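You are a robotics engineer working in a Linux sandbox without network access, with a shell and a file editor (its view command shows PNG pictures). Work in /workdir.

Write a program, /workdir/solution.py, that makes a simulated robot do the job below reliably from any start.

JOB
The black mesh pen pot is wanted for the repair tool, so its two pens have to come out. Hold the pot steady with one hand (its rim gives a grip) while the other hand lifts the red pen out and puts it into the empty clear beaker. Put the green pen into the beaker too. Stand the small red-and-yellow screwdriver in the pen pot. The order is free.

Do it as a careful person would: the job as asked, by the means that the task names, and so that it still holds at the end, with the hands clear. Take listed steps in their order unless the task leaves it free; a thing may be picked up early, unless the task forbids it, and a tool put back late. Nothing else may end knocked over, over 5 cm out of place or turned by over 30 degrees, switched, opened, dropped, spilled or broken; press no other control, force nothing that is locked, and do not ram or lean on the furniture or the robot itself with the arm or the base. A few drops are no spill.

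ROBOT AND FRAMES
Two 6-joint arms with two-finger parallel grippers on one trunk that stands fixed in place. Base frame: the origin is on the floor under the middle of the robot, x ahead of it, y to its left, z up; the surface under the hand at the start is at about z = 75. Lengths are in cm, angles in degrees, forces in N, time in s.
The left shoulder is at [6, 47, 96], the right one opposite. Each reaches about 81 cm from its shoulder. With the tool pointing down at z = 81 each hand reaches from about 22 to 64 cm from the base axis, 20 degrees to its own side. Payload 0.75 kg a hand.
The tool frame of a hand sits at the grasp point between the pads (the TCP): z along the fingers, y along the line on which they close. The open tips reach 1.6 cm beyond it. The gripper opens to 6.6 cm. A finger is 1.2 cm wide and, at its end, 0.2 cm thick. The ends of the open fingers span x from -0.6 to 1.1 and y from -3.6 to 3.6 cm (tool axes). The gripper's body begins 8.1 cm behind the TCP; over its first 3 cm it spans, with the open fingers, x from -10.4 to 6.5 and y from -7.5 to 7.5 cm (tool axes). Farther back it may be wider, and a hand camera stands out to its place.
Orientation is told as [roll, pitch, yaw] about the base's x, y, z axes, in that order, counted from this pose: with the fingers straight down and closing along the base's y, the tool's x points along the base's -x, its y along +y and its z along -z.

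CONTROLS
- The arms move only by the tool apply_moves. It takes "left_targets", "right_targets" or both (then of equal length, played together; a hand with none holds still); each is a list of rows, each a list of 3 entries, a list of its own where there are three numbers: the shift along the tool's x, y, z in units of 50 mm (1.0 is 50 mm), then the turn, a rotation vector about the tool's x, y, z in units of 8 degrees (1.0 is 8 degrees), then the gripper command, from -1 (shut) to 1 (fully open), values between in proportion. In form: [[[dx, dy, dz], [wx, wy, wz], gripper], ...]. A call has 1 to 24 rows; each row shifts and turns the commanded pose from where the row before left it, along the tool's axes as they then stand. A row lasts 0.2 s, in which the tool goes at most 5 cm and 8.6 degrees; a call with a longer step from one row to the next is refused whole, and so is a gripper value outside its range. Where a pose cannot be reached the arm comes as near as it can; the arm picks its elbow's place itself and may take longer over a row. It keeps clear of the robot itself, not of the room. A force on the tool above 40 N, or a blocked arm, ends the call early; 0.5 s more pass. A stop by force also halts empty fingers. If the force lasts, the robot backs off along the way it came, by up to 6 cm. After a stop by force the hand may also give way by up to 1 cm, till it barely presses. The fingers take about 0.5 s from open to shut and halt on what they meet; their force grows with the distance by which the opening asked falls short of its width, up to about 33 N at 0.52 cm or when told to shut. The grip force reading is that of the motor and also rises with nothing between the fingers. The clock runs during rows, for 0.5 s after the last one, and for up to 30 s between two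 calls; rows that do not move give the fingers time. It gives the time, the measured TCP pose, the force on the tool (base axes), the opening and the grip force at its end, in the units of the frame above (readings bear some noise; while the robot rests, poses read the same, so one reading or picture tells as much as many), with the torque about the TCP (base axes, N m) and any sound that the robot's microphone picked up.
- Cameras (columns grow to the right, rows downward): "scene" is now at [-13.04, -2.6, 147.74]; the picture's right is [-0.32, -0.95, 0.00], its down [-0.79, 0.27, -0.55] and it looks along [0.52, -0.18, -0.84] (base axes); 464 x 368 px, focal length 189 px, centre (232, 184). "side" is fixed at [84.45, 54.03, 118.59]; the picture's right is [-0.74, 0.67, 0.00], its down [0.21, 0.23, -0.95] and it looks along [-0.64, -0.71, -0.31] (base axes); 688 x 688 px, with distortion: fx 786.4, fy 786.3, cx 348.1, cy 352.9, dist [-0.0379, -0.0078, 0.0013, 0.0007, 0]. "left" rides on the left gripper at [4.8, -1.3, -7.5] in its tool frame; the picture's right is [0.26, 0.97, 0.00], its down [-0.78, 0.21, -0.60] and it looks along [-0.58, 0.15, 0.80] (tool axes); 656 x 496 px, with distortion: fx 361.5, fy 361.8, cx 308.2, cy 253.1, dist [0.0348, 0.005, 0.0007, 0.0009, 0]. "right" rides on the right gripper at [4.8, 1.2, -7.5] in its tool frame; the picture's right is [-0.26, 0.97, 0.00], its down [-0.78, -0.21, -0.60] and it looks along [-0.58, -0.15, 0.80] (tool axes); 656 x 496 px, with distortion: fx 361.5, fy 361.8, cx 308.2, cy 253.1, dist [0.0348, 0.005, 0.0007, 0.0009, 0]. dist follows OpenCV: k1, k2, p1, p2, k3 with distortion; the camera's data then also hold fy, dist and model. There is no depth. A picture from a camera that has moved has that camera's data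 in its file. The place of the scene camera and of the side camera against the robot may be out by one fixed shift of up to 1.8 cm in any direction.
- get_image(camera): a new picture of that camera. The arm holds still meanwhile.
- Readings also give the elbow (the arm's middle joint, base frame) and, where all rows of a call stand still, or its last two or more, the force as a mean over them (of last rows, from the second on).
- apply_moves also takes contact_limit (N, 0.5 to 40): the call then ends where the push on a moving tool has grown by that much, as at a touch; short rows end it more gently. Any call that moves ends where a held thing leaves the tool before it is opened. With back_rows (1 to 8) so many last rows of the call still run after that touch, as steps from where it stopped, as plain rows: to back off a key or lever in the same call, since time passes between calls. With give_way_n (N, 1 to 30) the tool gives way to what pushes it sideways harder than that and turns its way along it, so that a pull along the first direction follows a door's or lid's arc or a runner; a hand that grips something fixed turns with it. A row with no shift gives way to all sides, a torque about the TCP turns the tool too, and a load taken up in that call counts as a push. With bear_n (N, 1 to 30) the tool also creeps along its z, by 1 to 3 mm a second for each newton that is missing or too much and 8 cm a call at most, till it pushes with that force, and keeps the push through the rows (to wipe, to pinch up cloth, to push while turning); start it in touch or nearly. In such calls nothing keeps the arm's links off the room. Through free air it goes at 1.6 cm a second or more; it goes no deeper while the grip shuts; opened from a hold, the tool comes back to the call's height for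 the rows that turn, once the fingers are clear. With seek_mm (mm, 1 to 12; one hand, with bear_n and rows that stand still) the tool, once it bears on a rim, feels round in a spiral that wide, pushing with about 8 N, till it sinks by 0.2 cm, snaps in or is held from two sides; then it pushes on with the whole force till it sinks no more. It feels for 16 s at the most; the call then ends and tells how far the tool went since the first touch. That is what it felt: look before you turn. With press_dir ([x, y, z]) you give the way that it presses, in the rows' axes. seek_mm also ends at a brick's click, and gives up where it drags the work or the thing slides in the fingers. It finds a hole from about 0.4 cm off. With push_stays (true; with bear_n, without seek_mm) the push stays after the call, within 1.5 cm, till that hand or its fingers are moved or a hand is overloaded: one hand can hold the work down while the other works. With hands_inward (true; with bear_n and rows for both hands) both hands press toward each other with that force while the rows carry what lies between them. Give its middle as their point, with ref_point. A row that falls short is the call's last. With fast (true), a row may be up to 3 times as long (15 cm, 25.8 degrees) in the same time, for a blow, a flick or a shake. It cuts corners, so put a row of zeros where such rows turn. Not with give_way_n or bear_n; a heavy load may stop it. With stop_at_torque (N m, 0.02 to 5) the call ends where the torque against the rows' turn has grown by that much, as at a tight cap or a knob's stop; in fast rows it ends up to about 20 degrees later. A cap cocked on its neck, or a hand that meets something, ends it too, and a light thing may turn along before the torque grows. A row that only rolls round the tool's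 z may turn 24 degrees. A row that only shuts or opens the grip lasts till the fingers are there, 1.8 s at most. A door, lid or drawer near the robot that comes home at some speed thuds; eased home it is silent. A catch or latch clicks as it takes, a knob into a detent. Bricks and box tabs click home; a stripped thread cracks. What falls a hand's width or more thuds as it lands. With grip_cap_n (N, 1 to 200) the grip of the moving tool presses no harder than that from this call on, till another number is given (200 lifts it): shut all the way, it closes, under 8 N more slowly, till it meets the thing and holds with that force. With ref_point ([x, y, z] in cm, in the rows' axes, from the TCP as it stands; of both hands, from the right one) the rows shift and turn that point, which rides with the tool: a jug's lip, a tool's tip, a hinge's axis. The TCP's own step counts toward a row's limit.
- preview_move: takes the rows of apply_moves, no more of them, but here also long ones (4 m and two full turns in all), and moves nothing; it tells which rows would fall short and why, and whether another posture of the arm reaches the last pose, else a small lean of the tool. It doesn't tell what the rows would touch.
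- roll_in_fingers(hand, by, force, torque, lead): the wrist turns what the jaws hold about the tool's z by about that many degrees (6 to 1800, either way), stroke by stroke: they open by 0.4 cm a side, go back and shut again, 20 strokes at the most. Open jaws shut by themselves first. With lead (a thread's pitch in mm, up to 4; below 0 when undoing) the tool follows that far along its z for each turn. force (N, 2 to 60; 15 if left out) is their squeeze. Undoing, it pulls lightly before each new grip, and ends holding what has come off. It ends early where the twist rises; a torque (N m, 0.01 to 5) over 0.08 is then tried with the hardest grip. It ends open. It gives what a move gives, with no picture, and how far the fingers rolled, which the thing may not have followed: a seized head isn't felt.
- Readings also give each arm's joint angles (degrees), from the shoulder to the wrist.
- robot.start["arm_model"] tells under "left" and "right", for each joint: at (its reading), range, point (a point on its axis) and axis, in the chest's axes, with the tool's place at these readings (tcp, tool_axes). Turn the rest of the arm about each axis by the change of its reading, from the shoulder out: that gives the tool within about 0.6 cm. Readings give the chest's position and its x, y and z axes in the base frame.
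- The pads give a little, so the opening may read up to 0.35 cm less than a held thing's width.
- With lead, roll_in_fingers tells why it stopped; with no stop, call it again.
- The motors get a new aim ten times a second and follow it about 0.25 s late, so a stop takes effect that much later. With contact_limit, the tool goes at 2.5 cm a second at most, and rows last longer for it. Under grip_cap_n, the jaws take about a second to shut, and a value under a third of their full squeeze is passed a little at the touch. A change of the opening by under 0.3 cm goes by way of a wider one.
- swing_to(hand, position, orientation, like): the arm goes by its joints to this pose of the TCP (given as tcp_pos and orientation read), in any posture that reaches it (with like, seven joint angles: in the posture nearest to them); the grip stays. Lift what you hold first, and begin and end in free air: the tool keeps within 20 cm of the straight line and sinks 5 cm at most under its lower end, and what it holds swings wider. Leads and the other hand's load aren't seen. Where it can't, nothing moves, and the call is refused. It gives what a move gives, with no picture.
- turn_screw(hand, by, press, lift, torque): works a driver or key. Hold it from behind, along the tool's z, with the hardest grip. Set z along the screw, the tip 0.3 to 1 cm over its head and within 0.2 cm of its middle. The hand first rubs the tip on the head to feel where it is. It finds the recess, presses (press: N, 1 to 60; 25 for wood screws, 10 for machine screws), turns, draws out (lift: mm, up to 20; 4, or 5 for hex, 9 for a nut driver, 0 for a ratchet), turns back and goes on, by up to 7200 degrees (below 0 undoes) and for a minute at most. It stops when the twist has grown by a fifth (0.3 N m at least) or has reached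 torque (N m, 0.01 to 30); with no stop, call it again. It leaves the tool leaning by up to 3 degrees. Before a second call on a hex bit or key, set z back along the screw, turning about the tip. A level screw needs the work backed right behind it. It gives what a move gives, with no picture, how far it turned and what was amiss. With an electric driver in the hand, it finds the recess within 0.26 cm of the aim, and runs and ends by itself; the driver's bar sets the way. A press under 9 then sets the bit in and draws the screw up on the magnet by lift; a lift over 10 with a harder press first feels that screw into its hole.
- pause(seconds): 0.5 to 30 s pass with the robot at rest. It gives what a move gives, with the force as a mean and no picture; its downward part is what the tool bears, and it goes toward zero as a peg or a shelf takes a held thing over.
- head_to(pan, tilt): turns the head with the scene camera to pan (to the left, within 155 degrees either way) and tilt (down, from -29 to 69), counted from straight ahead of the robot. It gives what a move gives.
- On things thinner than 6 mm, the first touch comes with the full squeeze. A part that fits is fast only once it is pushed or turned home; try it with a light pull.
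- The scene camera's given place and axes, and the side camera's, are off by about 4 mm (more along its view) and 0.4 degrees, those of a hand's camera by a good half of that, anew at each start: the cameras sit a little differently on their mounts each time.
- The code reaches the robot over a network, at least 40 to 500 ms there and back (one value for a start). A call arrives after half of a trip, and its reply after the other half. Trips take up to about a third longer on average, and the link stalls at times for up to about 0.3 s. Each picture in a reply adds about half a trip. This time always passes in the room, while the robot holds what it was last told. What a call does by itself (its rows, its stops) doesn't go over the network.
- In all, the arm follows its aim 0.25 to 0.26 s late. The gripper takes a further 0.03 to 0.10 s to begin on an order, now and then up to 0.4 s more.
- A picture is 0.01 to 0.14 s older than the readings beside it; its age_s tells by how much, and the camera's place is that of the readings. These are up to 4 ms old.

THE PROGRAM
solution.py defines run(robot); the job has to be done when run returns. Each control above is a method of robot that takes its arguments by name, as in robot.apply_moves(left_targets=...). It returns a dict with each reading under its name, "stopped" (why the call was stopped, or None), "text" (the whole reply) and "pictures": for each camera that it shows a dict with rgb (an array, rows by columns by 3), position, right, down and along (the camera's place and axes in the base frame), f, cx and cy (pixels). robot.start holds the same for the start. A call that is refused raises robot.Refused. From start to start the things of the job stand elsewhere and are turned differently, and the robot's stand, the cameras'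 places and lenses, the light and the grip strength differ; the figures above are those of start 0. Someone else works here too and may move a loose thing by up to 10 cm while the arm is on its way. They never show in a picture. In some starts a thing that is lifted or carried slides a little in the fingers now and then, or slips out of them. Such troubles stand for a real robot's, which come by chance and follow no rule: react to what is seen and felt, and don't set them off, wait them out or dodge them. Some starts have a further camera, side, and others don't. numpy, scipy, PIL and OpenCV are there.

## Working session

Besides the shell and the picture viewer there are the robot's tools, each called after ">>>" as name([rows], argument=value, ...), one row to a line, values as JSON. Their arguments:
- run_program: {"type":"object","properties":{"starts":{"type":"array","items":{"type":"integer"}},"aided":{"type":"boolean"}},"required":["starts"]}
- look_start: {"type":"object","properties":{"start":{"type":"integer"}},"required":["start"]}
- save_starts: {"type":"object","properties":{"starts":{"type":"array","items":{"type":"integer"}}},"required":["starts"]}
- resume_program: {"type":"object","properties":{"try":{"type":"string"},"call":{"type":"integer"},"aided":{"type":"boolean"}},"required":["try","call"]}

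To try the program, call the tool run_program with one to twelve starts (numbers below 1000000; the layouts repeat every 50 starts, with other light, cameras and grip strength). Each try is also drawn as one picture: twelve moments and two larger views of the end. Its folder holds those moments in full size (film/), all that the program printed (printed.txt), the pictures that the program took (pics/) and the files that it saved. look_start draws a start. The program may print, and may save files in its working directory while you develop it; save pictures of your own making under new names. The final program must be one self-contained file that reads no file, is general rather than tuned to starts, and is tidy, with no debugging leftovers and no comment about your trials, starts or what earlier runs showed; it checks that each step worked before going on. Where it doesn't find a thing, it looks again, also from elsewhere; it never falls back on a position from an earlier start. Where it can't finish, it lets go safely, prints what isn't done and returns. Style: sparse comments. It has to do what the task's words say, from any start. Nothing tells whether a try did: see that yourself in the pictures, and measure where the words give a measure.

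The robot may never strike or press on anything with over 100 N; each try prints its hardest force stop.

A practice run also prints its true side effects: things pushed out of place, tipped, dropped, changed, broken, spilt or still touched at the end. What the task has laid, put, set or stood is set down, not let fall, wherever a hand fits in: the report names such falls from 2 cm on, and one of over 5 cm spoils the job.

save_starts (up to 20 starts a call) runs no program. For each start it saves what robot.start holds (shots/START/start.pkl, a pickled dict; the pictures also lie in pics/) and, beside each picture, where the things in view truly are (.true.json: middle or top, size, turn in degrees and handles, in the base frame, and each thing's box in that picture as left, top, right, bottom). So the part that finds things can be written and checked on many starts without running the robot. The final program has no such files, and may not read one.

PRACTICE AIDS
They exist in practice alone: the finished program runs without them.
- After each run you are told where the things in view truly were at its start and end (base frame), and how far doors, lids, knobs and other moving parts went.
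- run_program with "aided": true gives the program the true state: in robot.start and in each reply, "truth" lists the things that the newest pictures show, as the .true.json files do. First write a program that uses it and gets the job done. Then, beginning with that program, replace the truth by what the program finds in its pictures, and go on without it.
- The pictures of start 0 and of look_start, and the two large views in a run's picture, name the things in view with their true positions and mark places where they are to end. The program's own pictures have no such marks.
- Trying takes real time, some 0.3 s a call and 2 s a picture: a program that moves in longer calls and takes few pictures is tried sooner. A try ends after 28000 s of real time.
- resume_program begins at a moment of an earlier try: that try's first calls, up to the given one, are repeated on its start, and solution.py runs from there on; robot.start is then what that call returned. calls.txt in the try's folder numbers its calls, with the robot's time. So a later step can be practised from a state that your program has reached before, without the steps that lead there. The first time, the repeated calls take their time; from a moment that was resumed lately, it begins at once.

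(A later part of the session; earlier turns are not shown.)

```bash
cd /workdir; cat src/g_plan.py
```

```text
# ---------------------------------------------------------------- planning

RIM_GAP, PEN_GAP, TABLE_GAP, LOOK_GAP = 2.6, 1.6, 2.2, 4.6
# The fingertips meet the table when they seem this far above a lying rod's underside.
TOUCH = 0.27
# By the pivot in degrees: a cost for how badly the hand's camera sees a held rod and its goal.
BLINDNESS = (-50, -22, 0, 8, 25, 55), (2.8, 4.5, 0.7, 0, 0, 1)


class Plans:
    """Candidate poses, as arrays with one entry for each; indexing selects among them."""

    def __init__(self, **fields):
        vars(self).update(fields)

    def __getitem__(self, index):
        return Plans(**{name: values[index] for name, values in vars(self).items()})

    def best(self, count):
        order = np.argsort(self.cost)[:count]
        return self[order[np.isfinite(self.cost[order])]]

    def least(self):
        return self.cost.min(initial=np.inf)

    def first(self, purpose):
        if self.least() == np.inf:
            raise NoRoom(f"no free pose {purpose}")
        return self[np.argmin(self.cost)]


def penalty(value, poor, wanted):
    """A cost that rises from 0 at the wanted value through 1 at the poor one."""
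    return (shortfall(value, wanted) / (wanted - poor)) ** 2


def barrier(value, least, wanted):
    return np.where(value > least, penalty(value, least, wanted), np.inf)


class Bench:
    """What is known of the things and the arms, and the poses that it leaves free."""

    def __init__(self, robot):
        self.robot = robot
        self.left, self.right = Arm(robot, "left"), Arm(robot, "right")
        self.vessels = self.pot, self.beaker = pen_pot(), beaker()
        self.pens, self.driver = [pen("red pen", RED), pen("green pen", GREEN)], screwdriver()
        self.red, self.rods = self.pens[0], self.pens + [self.driver]
        self.holder = None

    def other(self, arm):
        return self.left if arm is self.right else self.right

    def contents(self, vessel):
        return [rod for rod in self.rods if rod.place is vessel]

    @staticmethod
    def padded(arm, q, gap=None):
        """The arm's spheres, grown by what its unknown tilt may add."""
        centres, radii = arm.spheres(q, gap)
        lever = norm(centres - arm.forward(q)[0][..., None, :], axis=-1)
        return centres, radii + np.minimum(0.06 * lever, 1)

    def room(self, arm, q, gap=None, close=False, alone=False):
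        """Clearance at postures; with `close` the fingers and load may come near the work."""
        centres, radii = self.padded(arm, q, gap)
        x, y, z = np.moveaxis(centres, -1, 0)
        free = np.minimum(z - TABLE, outside(CLUTTER_FRONT - x, z - CLUTTER_TOP))
        for vessel in self.vessels:
            if vessel.foot is None:
                free = np.minimum(free, outside(STAND_FRONT - x, z - TABLE - 14))
                continue
            aside = norm(centres[..., :2] - vessel.foot[:2], axis=-1) - vessel.radius
            above = z - vessel.foot[2] - vessel.height
            free = np.minimum(free, outside(aside, above) if close else outside(aside - 1, above - 2))
            for top in (rod.spheres()[-4:] for rod in self.contents(vessel)):
                free = np.minimum(free, (distances(centres, top[:, :3]) - top[:, 3]).min(-1))
        if close:
            free[..., FINGERS_AND_LOAD] = np.inf
        for limit in (outside(x - STAND_FRONT, z - STAND_TOP), outside(60 - x, 25 - y), 76 - x):
            free = np.minimum(free, limit)
        if not alone:
            others, sizes = self.padded(self.other(arm), self.other(arm).q)
            free = np.minimum(free, (distances(centres, others) - sizes).min(-1))
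        own = distances(centres[..., HOUSING, :], centres[..., FOREARM, :]).min((-1, -2)) - 5
        return np.minimum((free - radii).min(-1), own)

    def route(self, arm, goal, gap):
        """Corners of a free way in joint space to a posture."""
        t = np.linspace(0, 1, 17)[1:, None]
        ends = np.array([arm.q, goal])
        given = self.room(arm, ends, gap)
        for count, scatter in ((1, 0), (50, 0.15), (120, 0.3), (200, 0.5)):
            share = RNG.uniform(0.15, 0.85, (count, 1))
            via = arm.q + share * (goal - arm.q) + scatter * RNG.normal(size=(count, 6)) / EFFORT ** 0.5
            paths = np.concatenate([arm.q + t * (via[:, None] - arm.q),
                                    via[:, None] + t * (goal - via[:, None])], 1)
            away = distances(arm.forward(paths)[0], arm.forward(ends)[0])
            wanted = np.minimum((given - 0.3 + 0.2 * away).min(-1), 2.0)
            fine = (self.room(arm, paths, gap) > wanted).all(1) & (arm.leeway(via) > -3 * DEG)
            if fine.any():
                length = norm((via[:, None] - ends) * EFFORT, axis=-1).sum(1)
                return [via[np.argmin(np.where(fine, length, np.inf))], goal]
        raise NoRoom(f"no free way for the {arm.name} arm")

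    def rate(self, arm, plans, gap, alone=False):
        """Add the arm's share to the costs: at the entry, the pose itself and the exit."""
        stations = np.stack([plans.p + plans.entry, plans.p, plans.p + plans.exit], 1)
        plans.q = arm.solve(stations, plans.R[:, None])
        plans.cost = (plans.cost + 2 * barrier(arm.leeway(plans.q).min(1), 0, 15 * DEG)
                      + barrier(-np.ptp(plans.q, axis=1).max(1), -70 * DEG, -30 * DEG)
                      + 0.3 * norm((plans.q[:, 0] - arm.q) * EFFORT, axis=1))
        plans = plans.best(1500)
        plans.cost += 4 * barrier(self.room(arm, plans.q, gap, True, alone).min(1), 0, 2.2)
        return plans

    def eye_cost(self, arm, p, R, point):
        """A cost for the other arm's standing between a hand's camera and a point."""
        eye = (p + R @ arm.eye)[:, None]
        line = point + np.linspace(0.2, 0.9, 8)[:, None] * (eye - point)
        centres, radii = self.other(arm).spheres(self.other(arm).q)
        return 0.5 * shortfall((distances(line, centres) - radii).min((1, 2)), 2.5)

    def view_pose(self, arm, point, distance, leans, near=None, shunned=()):
        """A posture from which the point shows above the fingers, off the shunned directions."""
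        n = 3000
        back = heading(azimuths(n), RNG.uniform(*leans, n) * DEG)
        row = -0.48 if arm.load else -0.3
        sight = np.c_[RNG.uniform(-0.2, 0.2, n), np.full(n, row), np.ones(n)] @ arm.sight
        R = frame(-back, RNG.normal(size=(n, 3))) @ inverse(frame(sight, [1, 0, 0]))
        extra = RNG.exponential(0.2, n)
        p = point + back * distance * (1 + extra[:, None]) - R @ arm.eye
        q = arm.solve(p, R)
        cost = (2 * extra + barrier(arm.leeway(q), 0, 10 * DEG) + self.eye_cost(arm, p, R, point)
                + norm((q - (arm.q if near is None else near)) * EFFORT, axis=1))
        for direction in shunned:
            cost += 3 * shortfall(angle_between(back, direction), 38 * DEG)
        plans = Plans(q=q, cost=cost).best(500)
        plans.cost += barrier(self.room(arm, plans.q, None if arm.load else FULL_GAP), 0.5, 3)
        return plans.first("to look from").q

    def rim_grasps(self, arm):
        n, pot = 700, self.pot
        radial = heading(azimuths(n))
        along = np.cross(UP, radial) * RNG.choice([-1, 1], (n, 1))
        slant = RNG.uniform(38, 60, (n, 1)) * DEG
        z = np.sin(slant) * along - np.cos(slant) * UP
        R = frame(z, np.cross(radial, z) * RNG.choice([-1, 1], (n, 1)))
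        depth = 0.45 + 0.9 * np.cos(slant)
        ahead = depth * np.tan(slant) - 0.4 * (R[:, 2, :1] < 0)
        p = pot.foot + 3.62 * radial + (pot.height - depth) * UP + ahead * along - R @ TIP
        entry = 4.5 * unit(UP - z)
        cost = (2 * shortfall(-slant[:, 0], -45 * DEG)
                + 2 * barrier(finger_room(p, R, RIM_GAP, pot.spheres()), -0.3, 0.15))
        for rod in self.contents(pot):
            clear = finger_room(p + np.array([0, 0.5, 1])[:, None, None] * entry, R, RIM_GAP,
                                rod.spheres(24)[12:]).min(0)
            cost += 2 * barrier(clear, 0.3, 1.5)
        return self.rate(arm, Plans(p=p, R=R, entry=entry, exit=entry, cost=cost), RIM_GAP, True)

    @staticmethod
    def pinches(arm, rod, z):
        """Pinches across a rod; `pivot` is the angle from the tool's z to the rod's foot."""
        closing = np.cross(z, rod.axis) * RNG.choice([-1, 1], (len(z), 1))
        R, s = frame(z, np.cross(closing, z)), RNG.uniform(*rod.grips, len(z))
        p = rod.at(s) - R @ PINCH
        pivot = np.arctan2(-R[..., 0] @ rod.axis, -z @ rod.axis)
        cost = (barrier(-angle_between(z, -UP), -72 * DEG, -30 * DEG)
                + 3 * barrier(-abs(pivot), -105 * DEG, -45 * DEG) + np.interp(pivot / DEG, *BLINDNESS)
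                + barrier(arm.leeway(arm.solve(p, R)), 0, DEG))
        return Plans(p=p, R=R, s=s, pivot=pivot, cost=cost + 0.5 * shortfall(-s, -10.5))

    def table_grasps(self, arm, rod, alone):
        n, across = 1000, unit(np.cross(UP, rod.axis))
        z = -UP @ rotation(RNG.uniform(-50, 50, (n, 1)) * DEG * across)
        plans = self.pinches(arm, rod, z)
        lowest = (plans.p + plans.R @ TIP)[:, 2] - 0.5 * abs(plans.R[:, 2, 0])
        under = rod.at(plans.s)[:, 2] - rod.radius(plans.s) + TOUCH
        plans.p += z * ((under - lowest) / z[:, 2])[:, None]
        plans.entry, plans.exit = 5 * unit(UP - z), np.tile(7 * UP, (n, 1))
        return self.rate(arm, plans, TABLE_GAP, alone)

    def rod_grasps(self, arm, rod, alone=False):
        n, vessel = 40000, rod.place
        if vessel not in self.vessels:
            return self.table_grasps(arm, rod, alone)
        z = -heading(azimuths(n), np.arccos(RNG.uniform(0.33, 1, n)))
        plans = self.pinches(arm, rod, z)
        aside = RNG.uniform(-1, 1, (n, 3)) * [0.3, 0.6, 0] * RNG.choice([0, 1, 1], (n, 1))
        y, steep = plans.R[..., 1], RNG.choice([0, 0.4, 1, 3], (n, 1))
        plans.p += turned(plans.R, aside)
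        plans.entry = 5 * unit(rod.axis + steep * (UP - y * y[:, 2:]))
        plans.exit = np.tile(vessel.foot + (vessel.height + 2.5) * UP - rod.foot, (n, 1))
        plans.cost += norm(aside, axis=1) / 2
        sight = turned(inverse(plans.R), vessel.foot + 2 * UP - plans.p - plans.entry) - arm.eye
        _, down, along = arm.sight @ sight.T
        plans.cost += np.minimum(penalty(np.arctan2(down, along), -34 * DEG, -26 * DEG), 4)
        body = rod.at(np.linspace(*rod.grips, 12) + 0.25)
        plans.cost += 4 * barrier(bite(plans.p, plans.R, PEN_GAP, body), 0.1, 0.65)
        rim = vessel.spheres()
        rim = rim[norm(rim[:, :3] - rod.at(11), axis=1) < 4]
        plans = plans[finger_room(plans.p, plans.R, PEN_GAP, rim) > 0].best(n)
        way = plans.p + np.array([0, 0.12, 0.25, 0.45])[:, None, None] * plans.entry
        swept = -bite(way, plans.R, PEN_GAP, rim[:, :3]) - rim[0, 3]
        clear = np.minimum(finger_room(way, plans.R, PEN_GAP, rim), swept)
        plans.cost += 2 * barrier(clear.min(0), -0.05, 0.4)
        ends = TIP + [[x, y * (PEN_GAP / 2 + 0.12), 0] for x in (-0.4, 0, 0.4) for y in (-1, 1)]
        ends = plans.p[:, None] + ends @ inverse(plans.R)
        for other in self.contents(vessel):
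            top = other.spheres(36)[20:]
            plans.cost += barrier(finger_room(plans.p + plans.entry, plans.R, PEN_GAP, top), 0.3, 1.5)
            passing = norm(np.cross(other.at(other.length) - ends, unit(plans.entry)[:, None]), axis=2)
            plans.cost += 8 * penalty(passing.min(1), 0, 0.8)
            if other is not rod:
                # A finger that comes down along a neighbour just wedges it aside.
                weight = 0.7 + 8 * angle_between(plans.entry, other.axis)
                plans.cost += weight * penalty(finger_room(way, plans.R, PEN_GAP, top).min(0), -1, 0.2)
                plans.cost += 4 * penalty(-bite(way, plans.R, PEN_GAP, top[:, :3]).max(0), 0, 0.65)
        plans = plans.best(1500)
        plans.cost += self.eye_cost(arm, plans.p + plans.entry, plans.R, rod.at(8)) * (not alone)
        plans = self.rate(arm, plans, PEN_GAP, alone)
        # At these pivots the rod shows only between the fingers, which have to open for a look.
        plans.cost += (plans.pivot < 0) * penalty(self.room(arm, plans.q[:, 0], LOOK_GAP, True, alone), 0, 1)
        return plans

    def placings(self, arm, rod, vessel, alone=False):
        """Poses that stand the held rod on the vessel's floor, leaning toward the rim."""
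        n = 10000
        foot = disc(n, vessel.bore - rod.radius(0) - 0.4)
        head = disc(n, vessel.bore - rod.girth - 0.4)
        axis = unit(head + vessel.height * UP - foot)
        R = frame(axis, RNG.normal(size=(n, 3))) @ frame(rod.axis, [0, 1, 0]).T
        margin = vessel.bore - np.maximum(norm(foot, axis=1) + rod.radius(0),
                                          norm(head, axis=1) + rod.girth)
        gate = head * RNG.uniform(size=(n, 1))
        entry = (gate + vessel.height * UP - foot) * (1 + 2 / vessel.height)
        cost = (2 * barrier(margin, 0.3, 1.3) + 0.25 * (vessel.bore - dot(head, unit(head - foot)))
                + 1.5 * penalty(vessel.bore - norm(gate, axis=1), 1, 2.8))
        foot += vessel.foot + (FLOOR + 0.5) * UP
        plans = Plans(p=foot - R @ rod.foot, R=R, entry=entry,
                      exit=5 * unit(0.6 * UP - R[..., 2]), cost=cost)
        plans.cost += (barrier(-angle_between(R[..., 2], -UP), -80 * DEG, -35 * DEG)
                       + barrier(arm.leeway(arm.solve(plans.p, R)), 0, DEG))
        for neighbour in self.contents(vessel):
            lines = foot + np.linspace(0, 14, 20)[:, None, None, None] * [axis, unit(entry)]
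            spheres = neighbour.spheres(20)
            clear = (distances(lines, spheres[:, :3]) - spheres[:, 3]).min((0, 1, 3)) - rod.girth
            plans.cost += 5 * barrier(clear, -0.2, 1.2)
            plans.cost += 2 * barrier(finger_room(plans.p, R, rod.free_gap, spheres[12:]), 0, 1)
        plans = plans.best(2500)
        plans.cost += 2 * barrier(finger_room(plans.p, plans.R, rod.free_gap, vessel.spheres()), 0, 1)
        return self.rate(arm, plans, rod.free_gap, alone)

    def transfers(self, arm, rod, vessel, alone):
        """Grasps of a rod, rated also by how well it can then be stood in the vessel."""
        plans = self.rod_grasps(arm, rod, alone)
        pivots = np.array([-90, -68, -45, -15, 5, 20, 40, 68, 90]) * DEG
        costs = [self.placings(arm, rod.carried(pivot), vessel, alone or rod is not self.red).least()
                 for pivot in pivots]
        plans.cost += 0.7 * np.interp(plans.pivot, pivots, np.minimum(costs, 15))
        return plans

    def holds(self, holder):
        """Grasps of the pot's rim, rated also by the room that they leave the other hand."""
        worker, plans = self.other(holder), self.rim_grasps(holder).best(150)
        centres, radii = self.padded(holder, plans.q[:, 1], 0.5)

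        def beside(options):
            options = options.best(1500)
            count = len(options.cost)
            options = options[RNG.uniform(size=count) * np.sqrt(np.arange(count)) < 1.6]
            others, sizes = self.padded(worker, options.q[:, 1:], PEN_GAP)
            clear = [((distances(others, c) - r).min(-1) - sizes).min((1, 2))
                     for c, r in zip(centres, radii)]
            costs = options.cost + 4 * barrier(np.reshape(clear, (len(radii), len(sizes))), 0.7, 2.7)
            return costs.min(1, initial=np.inf)

        placings = self.placings(worker, self.red.carried(25 * DEG), self.beaker, alone=True)
        unheld = min(placings.least(), 15) + 10 * (self.red.place is self.pot)
        plans.cost += 1.3 * np.minimum(beside(placings), unheld)
        takes = np.array([beside(self.rod_grasps(worker, rod, alone=True))
                          for rod in self.pens if rod.place is self.pot])
        plans.cost += takes.min(0) + 0.5 * np.minimum(takes.max(0), 10)
        return plans
```

```bash
cd /workdir; cat src/h_look.py src/i_job.py
```

```text
# ---------------------------------------------------------------- looking

ON_TABLE = "table"
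TILT_COV = np.eye(3) * (2.3 * DEG) ** 2
NEAR_SPOTS = [(29, y) for y in (10, -10, 28, -28)] + [(42, y) for y in (15, -15, 35, -35)]
FAR_SPOTS = [(55, -12), (55, 12), (50, -30), (65, -10)]


class Lookout(Bench):
    """Finds the things and keeps track of them."""

    def go(self, arm, q, opening=FULL_GAP, may_displace=True):
        opening = None if arm.load else opening
        try:
            corners = self.route(arm, q, max(arm.gap, opening or 0))
        except NoRoom:
            if not may_displace or self.holder:
                raise
            self.rest(self.other(arm), may_displace=False)
            corners = self.route(arm, q, max(arm.gap, opening or 0))
        arm.follow(corners, opening)

    def rest(self, arm, may_displace=True):
        waist = -20 * np.sign(arm.shoulder[1])
        q = np.array([waist, -8, 88, 0, 92, waist]) * DEG
        if norm(q - arm.q) > 5 * DEG:
            self.go(arm, q, arm.opening, may_displace)

    def nearest(self, arms, point):
        """The one of the free arms that is to look at a point; the other makes way."""
        arm = min(arms, key=lambda arm: norm(arm.shoulder - point))
        if len(arms) > 1:
            self.rest(self.other(arm))
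        return arm

    def snap(self, arm):
        picture = self.robot.get_image(camera=arm.name)["pictures"][arm.name]
        return View(picture, arm, self.other(arm))

    def look_at(self, arm, point, distance, leans, **wishes):
        self.go(arm, self.view_pose(arm, point, distance, leans, **wishes))
        return self.snap(arm)

    def tune(self, arm):
        """Calibrate a hand's camera, over other ground where the fingers do not stand out."""
        picture = self.robot.start["pictures"][arm.name]
        for y in (28, 16, 38, 8):
            if calibrate(arm, picture) > 0.62:
                return
            picture = self.look_at(arm, [29, y * np.sign(arm.shoulder[1]), TABLE], 38, (0, 30)).picture
        calibrate(arm, picture)

    def spot_vessel(self, view, arm, vessel, around=None):
        """Fit a vessel where it was seen last, or anywhere in the picture around a point."""
        guesses = None
        if around is None:
            prior = np.r_[vessel.foot[:2], (TABLE + vessel.foot[2]) / 2, 0.7 * arm.tilt]
            cov = vessel.cov + np.diag([0.5, 0.5, 0.35]) ** 2
        else:
            prior, cov = np.r_[around[:2], TABLE, 0, 0, 0], np.diag([30, 30, 0.45]) ** 2
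            grid = np.mgrid[-24:25:3.5, -24:25:3.5].reshape(2, -1).T
            guesses = prior + np.pad(grid, [(0, 0), (0, 4)])
            shown = sample(view.free, view.pixels(guesses[:, :3] + vessel.height * UP)) > 0
            for known in self.vessels:
                if known is not vessel and known.foot is not None:
                    shown &= norm(guesses[:, :3] - known.foot, axis=1) > 6
            guesses = guesses[shown & (guesses[:, 0] > STAND_FRONT)]
            if not len(guesses):
                return False
        x, cov, quality = vessel.fit(view, prior, block_diag(cov, TILT_COV), guesses)
        if quality < (0.5 if around is None else 0.6):
            return False
        for rod in self.contents(vessel):
            rod.foot = rod.foot + x[:3] - vessel.foot
        vessel.foot, vessel.cov, arm.tilt = x[:3], cov[:3, :3], x[3:]
        return True

    @staticmethod
    def spot_lying(view, rod, around, within):
        x, quality = rod.fit_lying(view, lambda s: norm(s[:, :2] - around[:2], axis=1) < within)
        rod.place = None
        if quality > 0.45:
            rod.put(x, ON_TABLE)
        return quality > 0.45

    def follow_rod(self, view, arm, rod):
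        """Renew the pose of a rod that ought to be about where it was."""
        if rod.place is ON_TABLE:
            return self.spot_lying(view, rod, rod.at(7), 6)
        if not self.spot_vessel(view, arm, rod.place) and rod.place.shown(view, arm.tilt) > 45:
            return False
        track(view, self.contents(rod.place), arm.tilt, 0.25)
        return track(view, [rod], arm.tilt, 0.08) > 0.35

    def inspect(self, arm, vessel, lean=60, **wishes):
        """A close picture of a vessel that also renews its place."""
        for _ in range(3):
            mouth = vessel.foot + (vessel.height - (0 if arm.load else 2)) * UP
            view = self.look_at(arm, mouth, 23 if arm.load else 19, (0, lean), **wishes)
            if self.spot_vessel(view, arm, vessel):
                return view
            if not self.spot_vessel(view, arm, vessel, mouth):
                wishes = {"shunned": [*wishes.get("shunned", []), view.eye - mouth]}
        for rod in self.contents(vessel):
            rod.place = None
        vessel.foot = None
        raise Trouble(f"the {vessel.name} is not where it was")

    def scan(self, arms, spots, level):
        """Yields pictures of spots on the table, each from the nearer free arm."""
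        for spot in spots:
            point = np.r_[spot[:2], level]
            arm = self.nearest(arms, point)
            try:
                yield self.look_at(arm, point, 34, (0, 40)), arm, point
            except NoRoom:
                continue

    def find_vessel(self, arms, vessel):
        for view, arm, point in self.scan(arms, NEAR_SPOTS, TABLE + vessel.height):
            if self.spot_vessel(view, arm, vessel, point):
                view = self.look_at(arm, vessel.foot + vessel.height * UP, 22, (0, 50))
                if self.spot_vessel(view, arm, vessel):
                    return
                vessel.foot = None
        raise Trouble(f"the {vessel.name} was not found")

    def look_into(self, arm, vessel, rods, least=0.42):
        """Renew the places of those rods that stand in the vessel."""
        shunned, best = [rod.axis for rod in self.contents(vessel)], dict.fromkeys(rods, 0)
        for lean in (10, 25, 45) if vessel is self.pot else (30, 40, 55):
            view = self.inspect(arm, vessel, lean, shunned=shunned)
            for rod in rods:
                sure = [other for other in rods if other is not rod and best[other] > 0.55]
                x, quality = rod.fit_standing(view, vessel, arm.tilt, sure)
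                if quality > max(best[rod], least):
                    rod.put(x, vessel)
                    best[rod] = quality
            if all(quality > least + 0.13 for quality in best.values()):
                return
            shunned.append(view.eye - vessel.foot - 6 * UP)
        for rod in rods:
            rod.place = vessel if best[rod] else None

    def find_rod(self, arms, rod):
        lost = [other for other in self.pens if other.place is None] if rod in self.pens else [rod]
        if rod in self.pens or rod.foot is not None:
            for vessel in self.vessels:
                lost = [other for other in lost if other.place is None]
                self.look_into(self.nearest(arms, vessel.foot), vessel, lost)
                if rod.place:
                    return
        spots = FAR_SPOTS + NEAR_SPOTS
        if rod.foot is not None:
            spots = [rod.foot] + sorted(spots, key=lambda spot: norm(spot - rod.foot[:2]))
        for view, arm, point in self.scan(arms, spots, TABLE):
            if self.spot_lying(view, rod, point, 25):
                if self.spot_lying(self.look_at(arm, rod.at(7), 22, (0, 50)), rod, rod.at(7), 8):
                    return
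        raise Trouble(f"the {rod.name} was not found")
# ---------------------------------------------------------------- the job

EMPTY_GAP = 0.13
PATIENCE = 10


class Job(Lookout):
    def __init__(self, robot):
        super().__init__(robot)
        self.arms = [self.left, self.right]
        self.goals = dict(zip(self.rods, (self.beaker, self.beaker, self.pot)))
        self.setbacks = dict.fromkeys(self.rods, 0)
        self.unconfirmed = set()
        self.taken = None
        self.hold_is_new = False

    def line_up(self, arm, plan, standoff, look):
        """Stand off from a plan's pose, which follows the shift that look(view) finds."""
        total = np.zeros(3)
        for _ in range(4):
            shift = look(self.snap(arm))
            plan.p, total = plan.p + shift, total + shift
            if norm(total) > 2.5:
                raise Trouble("the target has moved")
            steady = norm(shift) < 0.3 and norm(plan.p + standoff - arm.p) < 0.6
            arm.glide(plan.p + standoff, rotation(-arm.tilt) @ plan.R)
            arm.way_out = plan.p + plan.entry
            if steady:
                break

    def close_in(self, arm, plan, look, look_again=False):
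        self.line_up(arm, plan, plan.entry, look)
        R = rotation(-arm.tilt) @ plan.R
        if arm.opening == LOOK_GAP:
            arm.grip(PEN_GAP)
        arm.settle(plan.p + 3 * unit(plan.entry), R)
        if look_again:
            plan.p = plan.p + look(self.snap(arm))
            arm.settle(plan.p + 3 * unit(plan.entry), R)
        arm.creep(plan.p, R)
        if norm(plan.p - arm.p) > (1.2 if arm.load else 0.6):
            raise Trouble(f"something is in the way of the {arm.name} hand")

    def sink_onto(self, arm, plan, look):
        """Bring the fingertips down to the table without pressing on what covers it."""
        arm.tilt = np.zeros(3)
        above = arm.forward(arm.raised(plan.q[1], 1.4))[0] - plan.p
        self.line_up(arm, plan, plan.entry, look)
        arm.opening = TABLE_GAP
        self.line_up(arm, plan, above, look)
        arm.settle(plan.p + above, plan.R)
        lag = 0
        while (height := arm.p[2] - plan.p[2]) > 0.08:
            before, step = arm.p[2], max(height - 0.6, min(0.7 * height, 0.2), 0.1)
            arm.heave(-step)
            stuck = before - arm.p[2] < 0.04
            lag = max(lag + step - before + arm.p[2], 0)
            if lag > 0.6 or stuck and (lag > 0.3 or height < 0.25):
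                break
        if arm.p[2] - plan.p[2] > 0.75:
            raise Trouble(f"something is under the {arm.name} hand")

    def back_out(self, arm):
        way, arm.way_out = arm.way_out, None
        if way is not None:
            arm.glide(way, arm.R)

    def hold_pot(self):
        for arm in self.arms:
            self.rest(arm)
        plans, arm = min(((self.holds(arm), arm) for arm in self.arms),
                         key=lambda option: option[0].least())
        plan, planned = plans.first("to hold the pot"), self.pot.foot
        self.inspect(arm, self.pot, near=plan.q[0])
        if norm(self.pot.foot - planned) > 2.5:
            self.look_into(arm, self.pot, self.contents(self.pot))
            raise Trouble("the pot has moved")
        plan.p = plan.p + self.pot.foot - planned

        def look(view):
            before = self.pot.foot
            if not self.spot_vessel(view, arm, self.pot):
                raise Trouble("the pot's rim is not in sight")
            return self.pot.foot - before

        self.go(arm, plan.q[0], RIM_GAP)
        self.close_in(arm, plan, look)
        self.holder, self.hold_is_new = arm, True
        arm.grip(0, force=12)
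        if not EMPTY_GAP < arm.gap < 1.2:
            self.release_pot()
            raise Trouble("the fingers missed the pot's rim")

    def release_pot(self):
        if self.holder:
            arm = self.holder
            if self.room(arm, arm.solve(arm.way_out, arm.R), RIM_GAP, close=True) < 0.5:
                self.attempt(self.rest, self.other(arm))
            self.holder = None
            arm.grip(RIM_GAP)
            self.back_out(arm)

    def check_load(self, arm, view):
        """Make sure that the rod is still held, and see how it sits in the fingers."""
        rod = arm.load
        if arm.gap < EMPTY_GAP:
            rod.foot, rod.place, arm.load = arm.p + arm.R @ rod.at(6), None, None
            raise Trouble(f"the {rod.name} is not in the fingers")
        x, cover = rod.fit_held(view, rod)
        if cover > 15:
            rod.put(x, arm)

    def pick(self, arm, rod, plan):
        place = rod.place
        neighbours = [other for other in self.rods if other.place is place and other is not rod]

        def look(view):
            point, axis = rod.at(plan.s), rod.axis
            if not self.follow_rod(view, arm, rod):
                raise Trouble(f"the {rod.name} is not where it was")
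            if angle_between(rod.axis, axis) > 12 * DEG:
                raise Trouble(f"the {rod.name} has turned")
            turn = rotation(np.cross(axis, rod.axis) * (place is ON_TABLE))
            plan.R = turn @ plan.R
            return rod.at(plan.s) + turn @ (plan.p - point) - plan.p

        self.go(arm, plan.q[0], LOOK_GAP if place is ON_TABLE or plan.pivot < 0 else PEN_GAP)
        if place is ON_TABLE:
            self.sink_onto(arm, plan, look)
        else:
            self.close_in(arm, plan, look, look_again=plan.pivot > 0)
        gap, p, R = arm.opening, arm.p, arm.R
        arm.grip(0)
        if not EMPTY_GAP < arm.gap < 2 * rod.girth + 0.1:
            arm.grip(max(gap, arm.gap + 0.9))
            raise Trouble(f"the fingers missed the {rod.name}")
        self.taken, self.hold_is_new = (p, R, plan.exit), False
        rod.foot, rod.axis = plan.R.T @ (rod.foot - p), plan.R.T @ rod.axis
        rod.foot[1] -= rod.at(plan.s)[1]
        rod.place, arm.load, arm.way_out = arm, rod, p + plan.exit
        if place is ON_TABLE:
            return arm.heave(2.2)
        arm.glide(p + 0.3 * plan.exit, R, step=0.5)
        self.back_out(arm)
        for other in neighbours:
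            self.tell_apart(arm, arm.load, other)

    def tell_apart(self, arm, rod, other):
        """See whether the fingers have lifted the rod, its neighbour or both."""
        view = self.snap(arm)
        own, foreign = (which.fit_held(view, rod)[1] for which in (rod, other))
        if min(own, foreign) > 25:
            self.put_back(arm)
            raise Trouble(f"the {other.name} came along with the {rod.name}")
        if foreign > 2 * max(own, 10):
            held, left = rod.at([0, 1]).ravel(), other.at([0, 1]).ravel()
            rod.put(left, other.place)
            other.put(held, arm)
            arm.load = other

    def put_back(self, arm):
        """Return the held rod to where it was taken from."""
        if arm.load:
            p, R, lift = self.taken
            self.go(arm, arm.solve(p + lift, R))
            arm.creep(p + 0.4 * UP, R)
            if norm(p - arm.p) < 5:
                self.let_go(arm, R, None, 5 * unit(lift))

    @staticmethod
    def let_go(arm, R, place, way_out):
        rod = arm.load
        arm.grip(rod.free_gap)
        rod.foot, rod.axis = arm.p + R @ rod.foot, R @ rod.axis
        rod.place, arm.load, arm.way_out = place, None, arm.p + way_out

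    def stand(self, arm):
        rod, vessel = arm.load, self.goals[arm.load]
        if not self.holder:
            self.rest(self.other(arm))
        self.check_load(arm, self.snap(arm))
        plans, purpose = self.placings(arm, rod, vessel), f"over the {vessel.name}"
        if self.holder and rod is not self.red:
            if plans.least() > self.placings(arm, rod, vessel, alone=True).least() + 1:
                return self.release_pot()
        self.check_load(arm, self.inspect(arm, vessel, near=plans.first(purpose).q[0]))
        plan, axis = self.placings(arm, rod, vessel).first(purpose), rod.axis

        def look(view):
            before = vessel.foot - plan.R @ rod.foot
            self.check_load(arm, view)
            if angle_between(rod.axis, axis) > 8 * DEG:
                raise Trouble(f"the {rod.name} has turned in the fingers")
            if not self.spot_vessel(view, arm, vessel) and vessel.shown(view, arm.tilt) > 45:
                raise Trouble(f"the {vessel.name} is not under the hand")
            return vessel.foot - plan.R @ rod.foot - before

        self.go(arm, plan.q[0])
        self.close_in(arm, plan, look)
        self.let_go(arm, plan.R, vessel, plan.exit)
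        self.unconfirmed.add(rod)

    def confirm(self, arms, rod):
        self.look_into(self.nearest(arms, rod.foot), rod.place, [rod], least=0.3)
        self.unconfirmed.discard(rod)

    def take(self, arms, rods):
        place = rods[0].place
        if place is not ON_TABLE:
            lost = [rod for rod in self.pens if rod.place is None]
            self.look_into(arms[0], place, self.contents(place) + lost)
        options = [(self.transfers(arm, rod, self.goals[rod], not self.holder), arm, rod)
                   for arm in arms for rod in rods if rod.place is place]
        if not options:
            raise Trouble(f"the {rods[0].name} is not where it was")
        plans, arm, rod = min(options, key=lambda option: option[0].least() + rods.index(option[2]))
        if not self.holder:
            self.rest(self.other(arm))
        elif plans.least() > 10 and not self.hold_is_new:
            return self.release_pot()
        return self.pick(arm, rod, plans.first(f"to take the {rod.name}"))

    def step(self, todo):
        """Do the next thing that the state of the bench calls for."""
        free = [arm for arm in self.arms if arm is not self.holder]
        for arm in free:
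            self.back_out(arm)
        for vessel in self.vessels:
            if vessel.foot is None:
                return self.find_vessel(free, vessel)
        for arm in free:
            if arm.load:
                return self.stand(arm)
        in_pot = [rod for rod in todo if rod in self.pens and rod.place is self.pot]
        if self.holder and not in_pot:
            return self.release_pot()
        for rod in todo:
            if rod.place is self.goals[rod]:
                return self.confirm(free, rod)
        rods = in_pot or todo[:1]
        if rods[0].place is None:
            return self.find_rod(free, rods[0])
        if in_pot and not self.holder:
            return self.hold_pot()
        return self.take(free, rods)

    def undone(self):
        return [rod for rod in self.rods
                if rod.place is not self.goals[rod] or rod in self.unconfirmed]

    def attempt(self, action, *args):
        """Run an action; returns what went wrong, if anything."""
        try:
            action(*args)
        except (Trouble, self.robot.Refused) as trouble:
            print(f"Setback: {trouble}.")
            return trouble
        return None

    def make_room(self):
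        if self.holder:
            return self.release_pot()
        for arm in self.arms:
            self.put_back(arm)

    def run(self):
        for arm in self.arms:
            self.attempt(self.tune, arm)
        while todo := [rod for rod in self.undone() if self.setbacks[rod] < PATIENCE]:
            trouble = self.attempt(self.step, todo)
            self.setbacks[todo[0]] += 1 if trouble else 0.1
            if isinstance(trouble, NoRoom):
                self.attempt(self.make_room)
        self.attempt(self.release_pot)
        for action in (self.put_back, self.back_out, self.rest):
            for arm in self.arms:
                self.attempt(action, arm)
        for rod in self.undone():
            print(f"Not done: the {rod.name} is not in the {self.goals[rod].name}.")
        if not self.undone():
            print("Done: both pens are in the beaker and the screwdriver stands in the pen pot.")


def run(robot):
    Job(robot).run()
```

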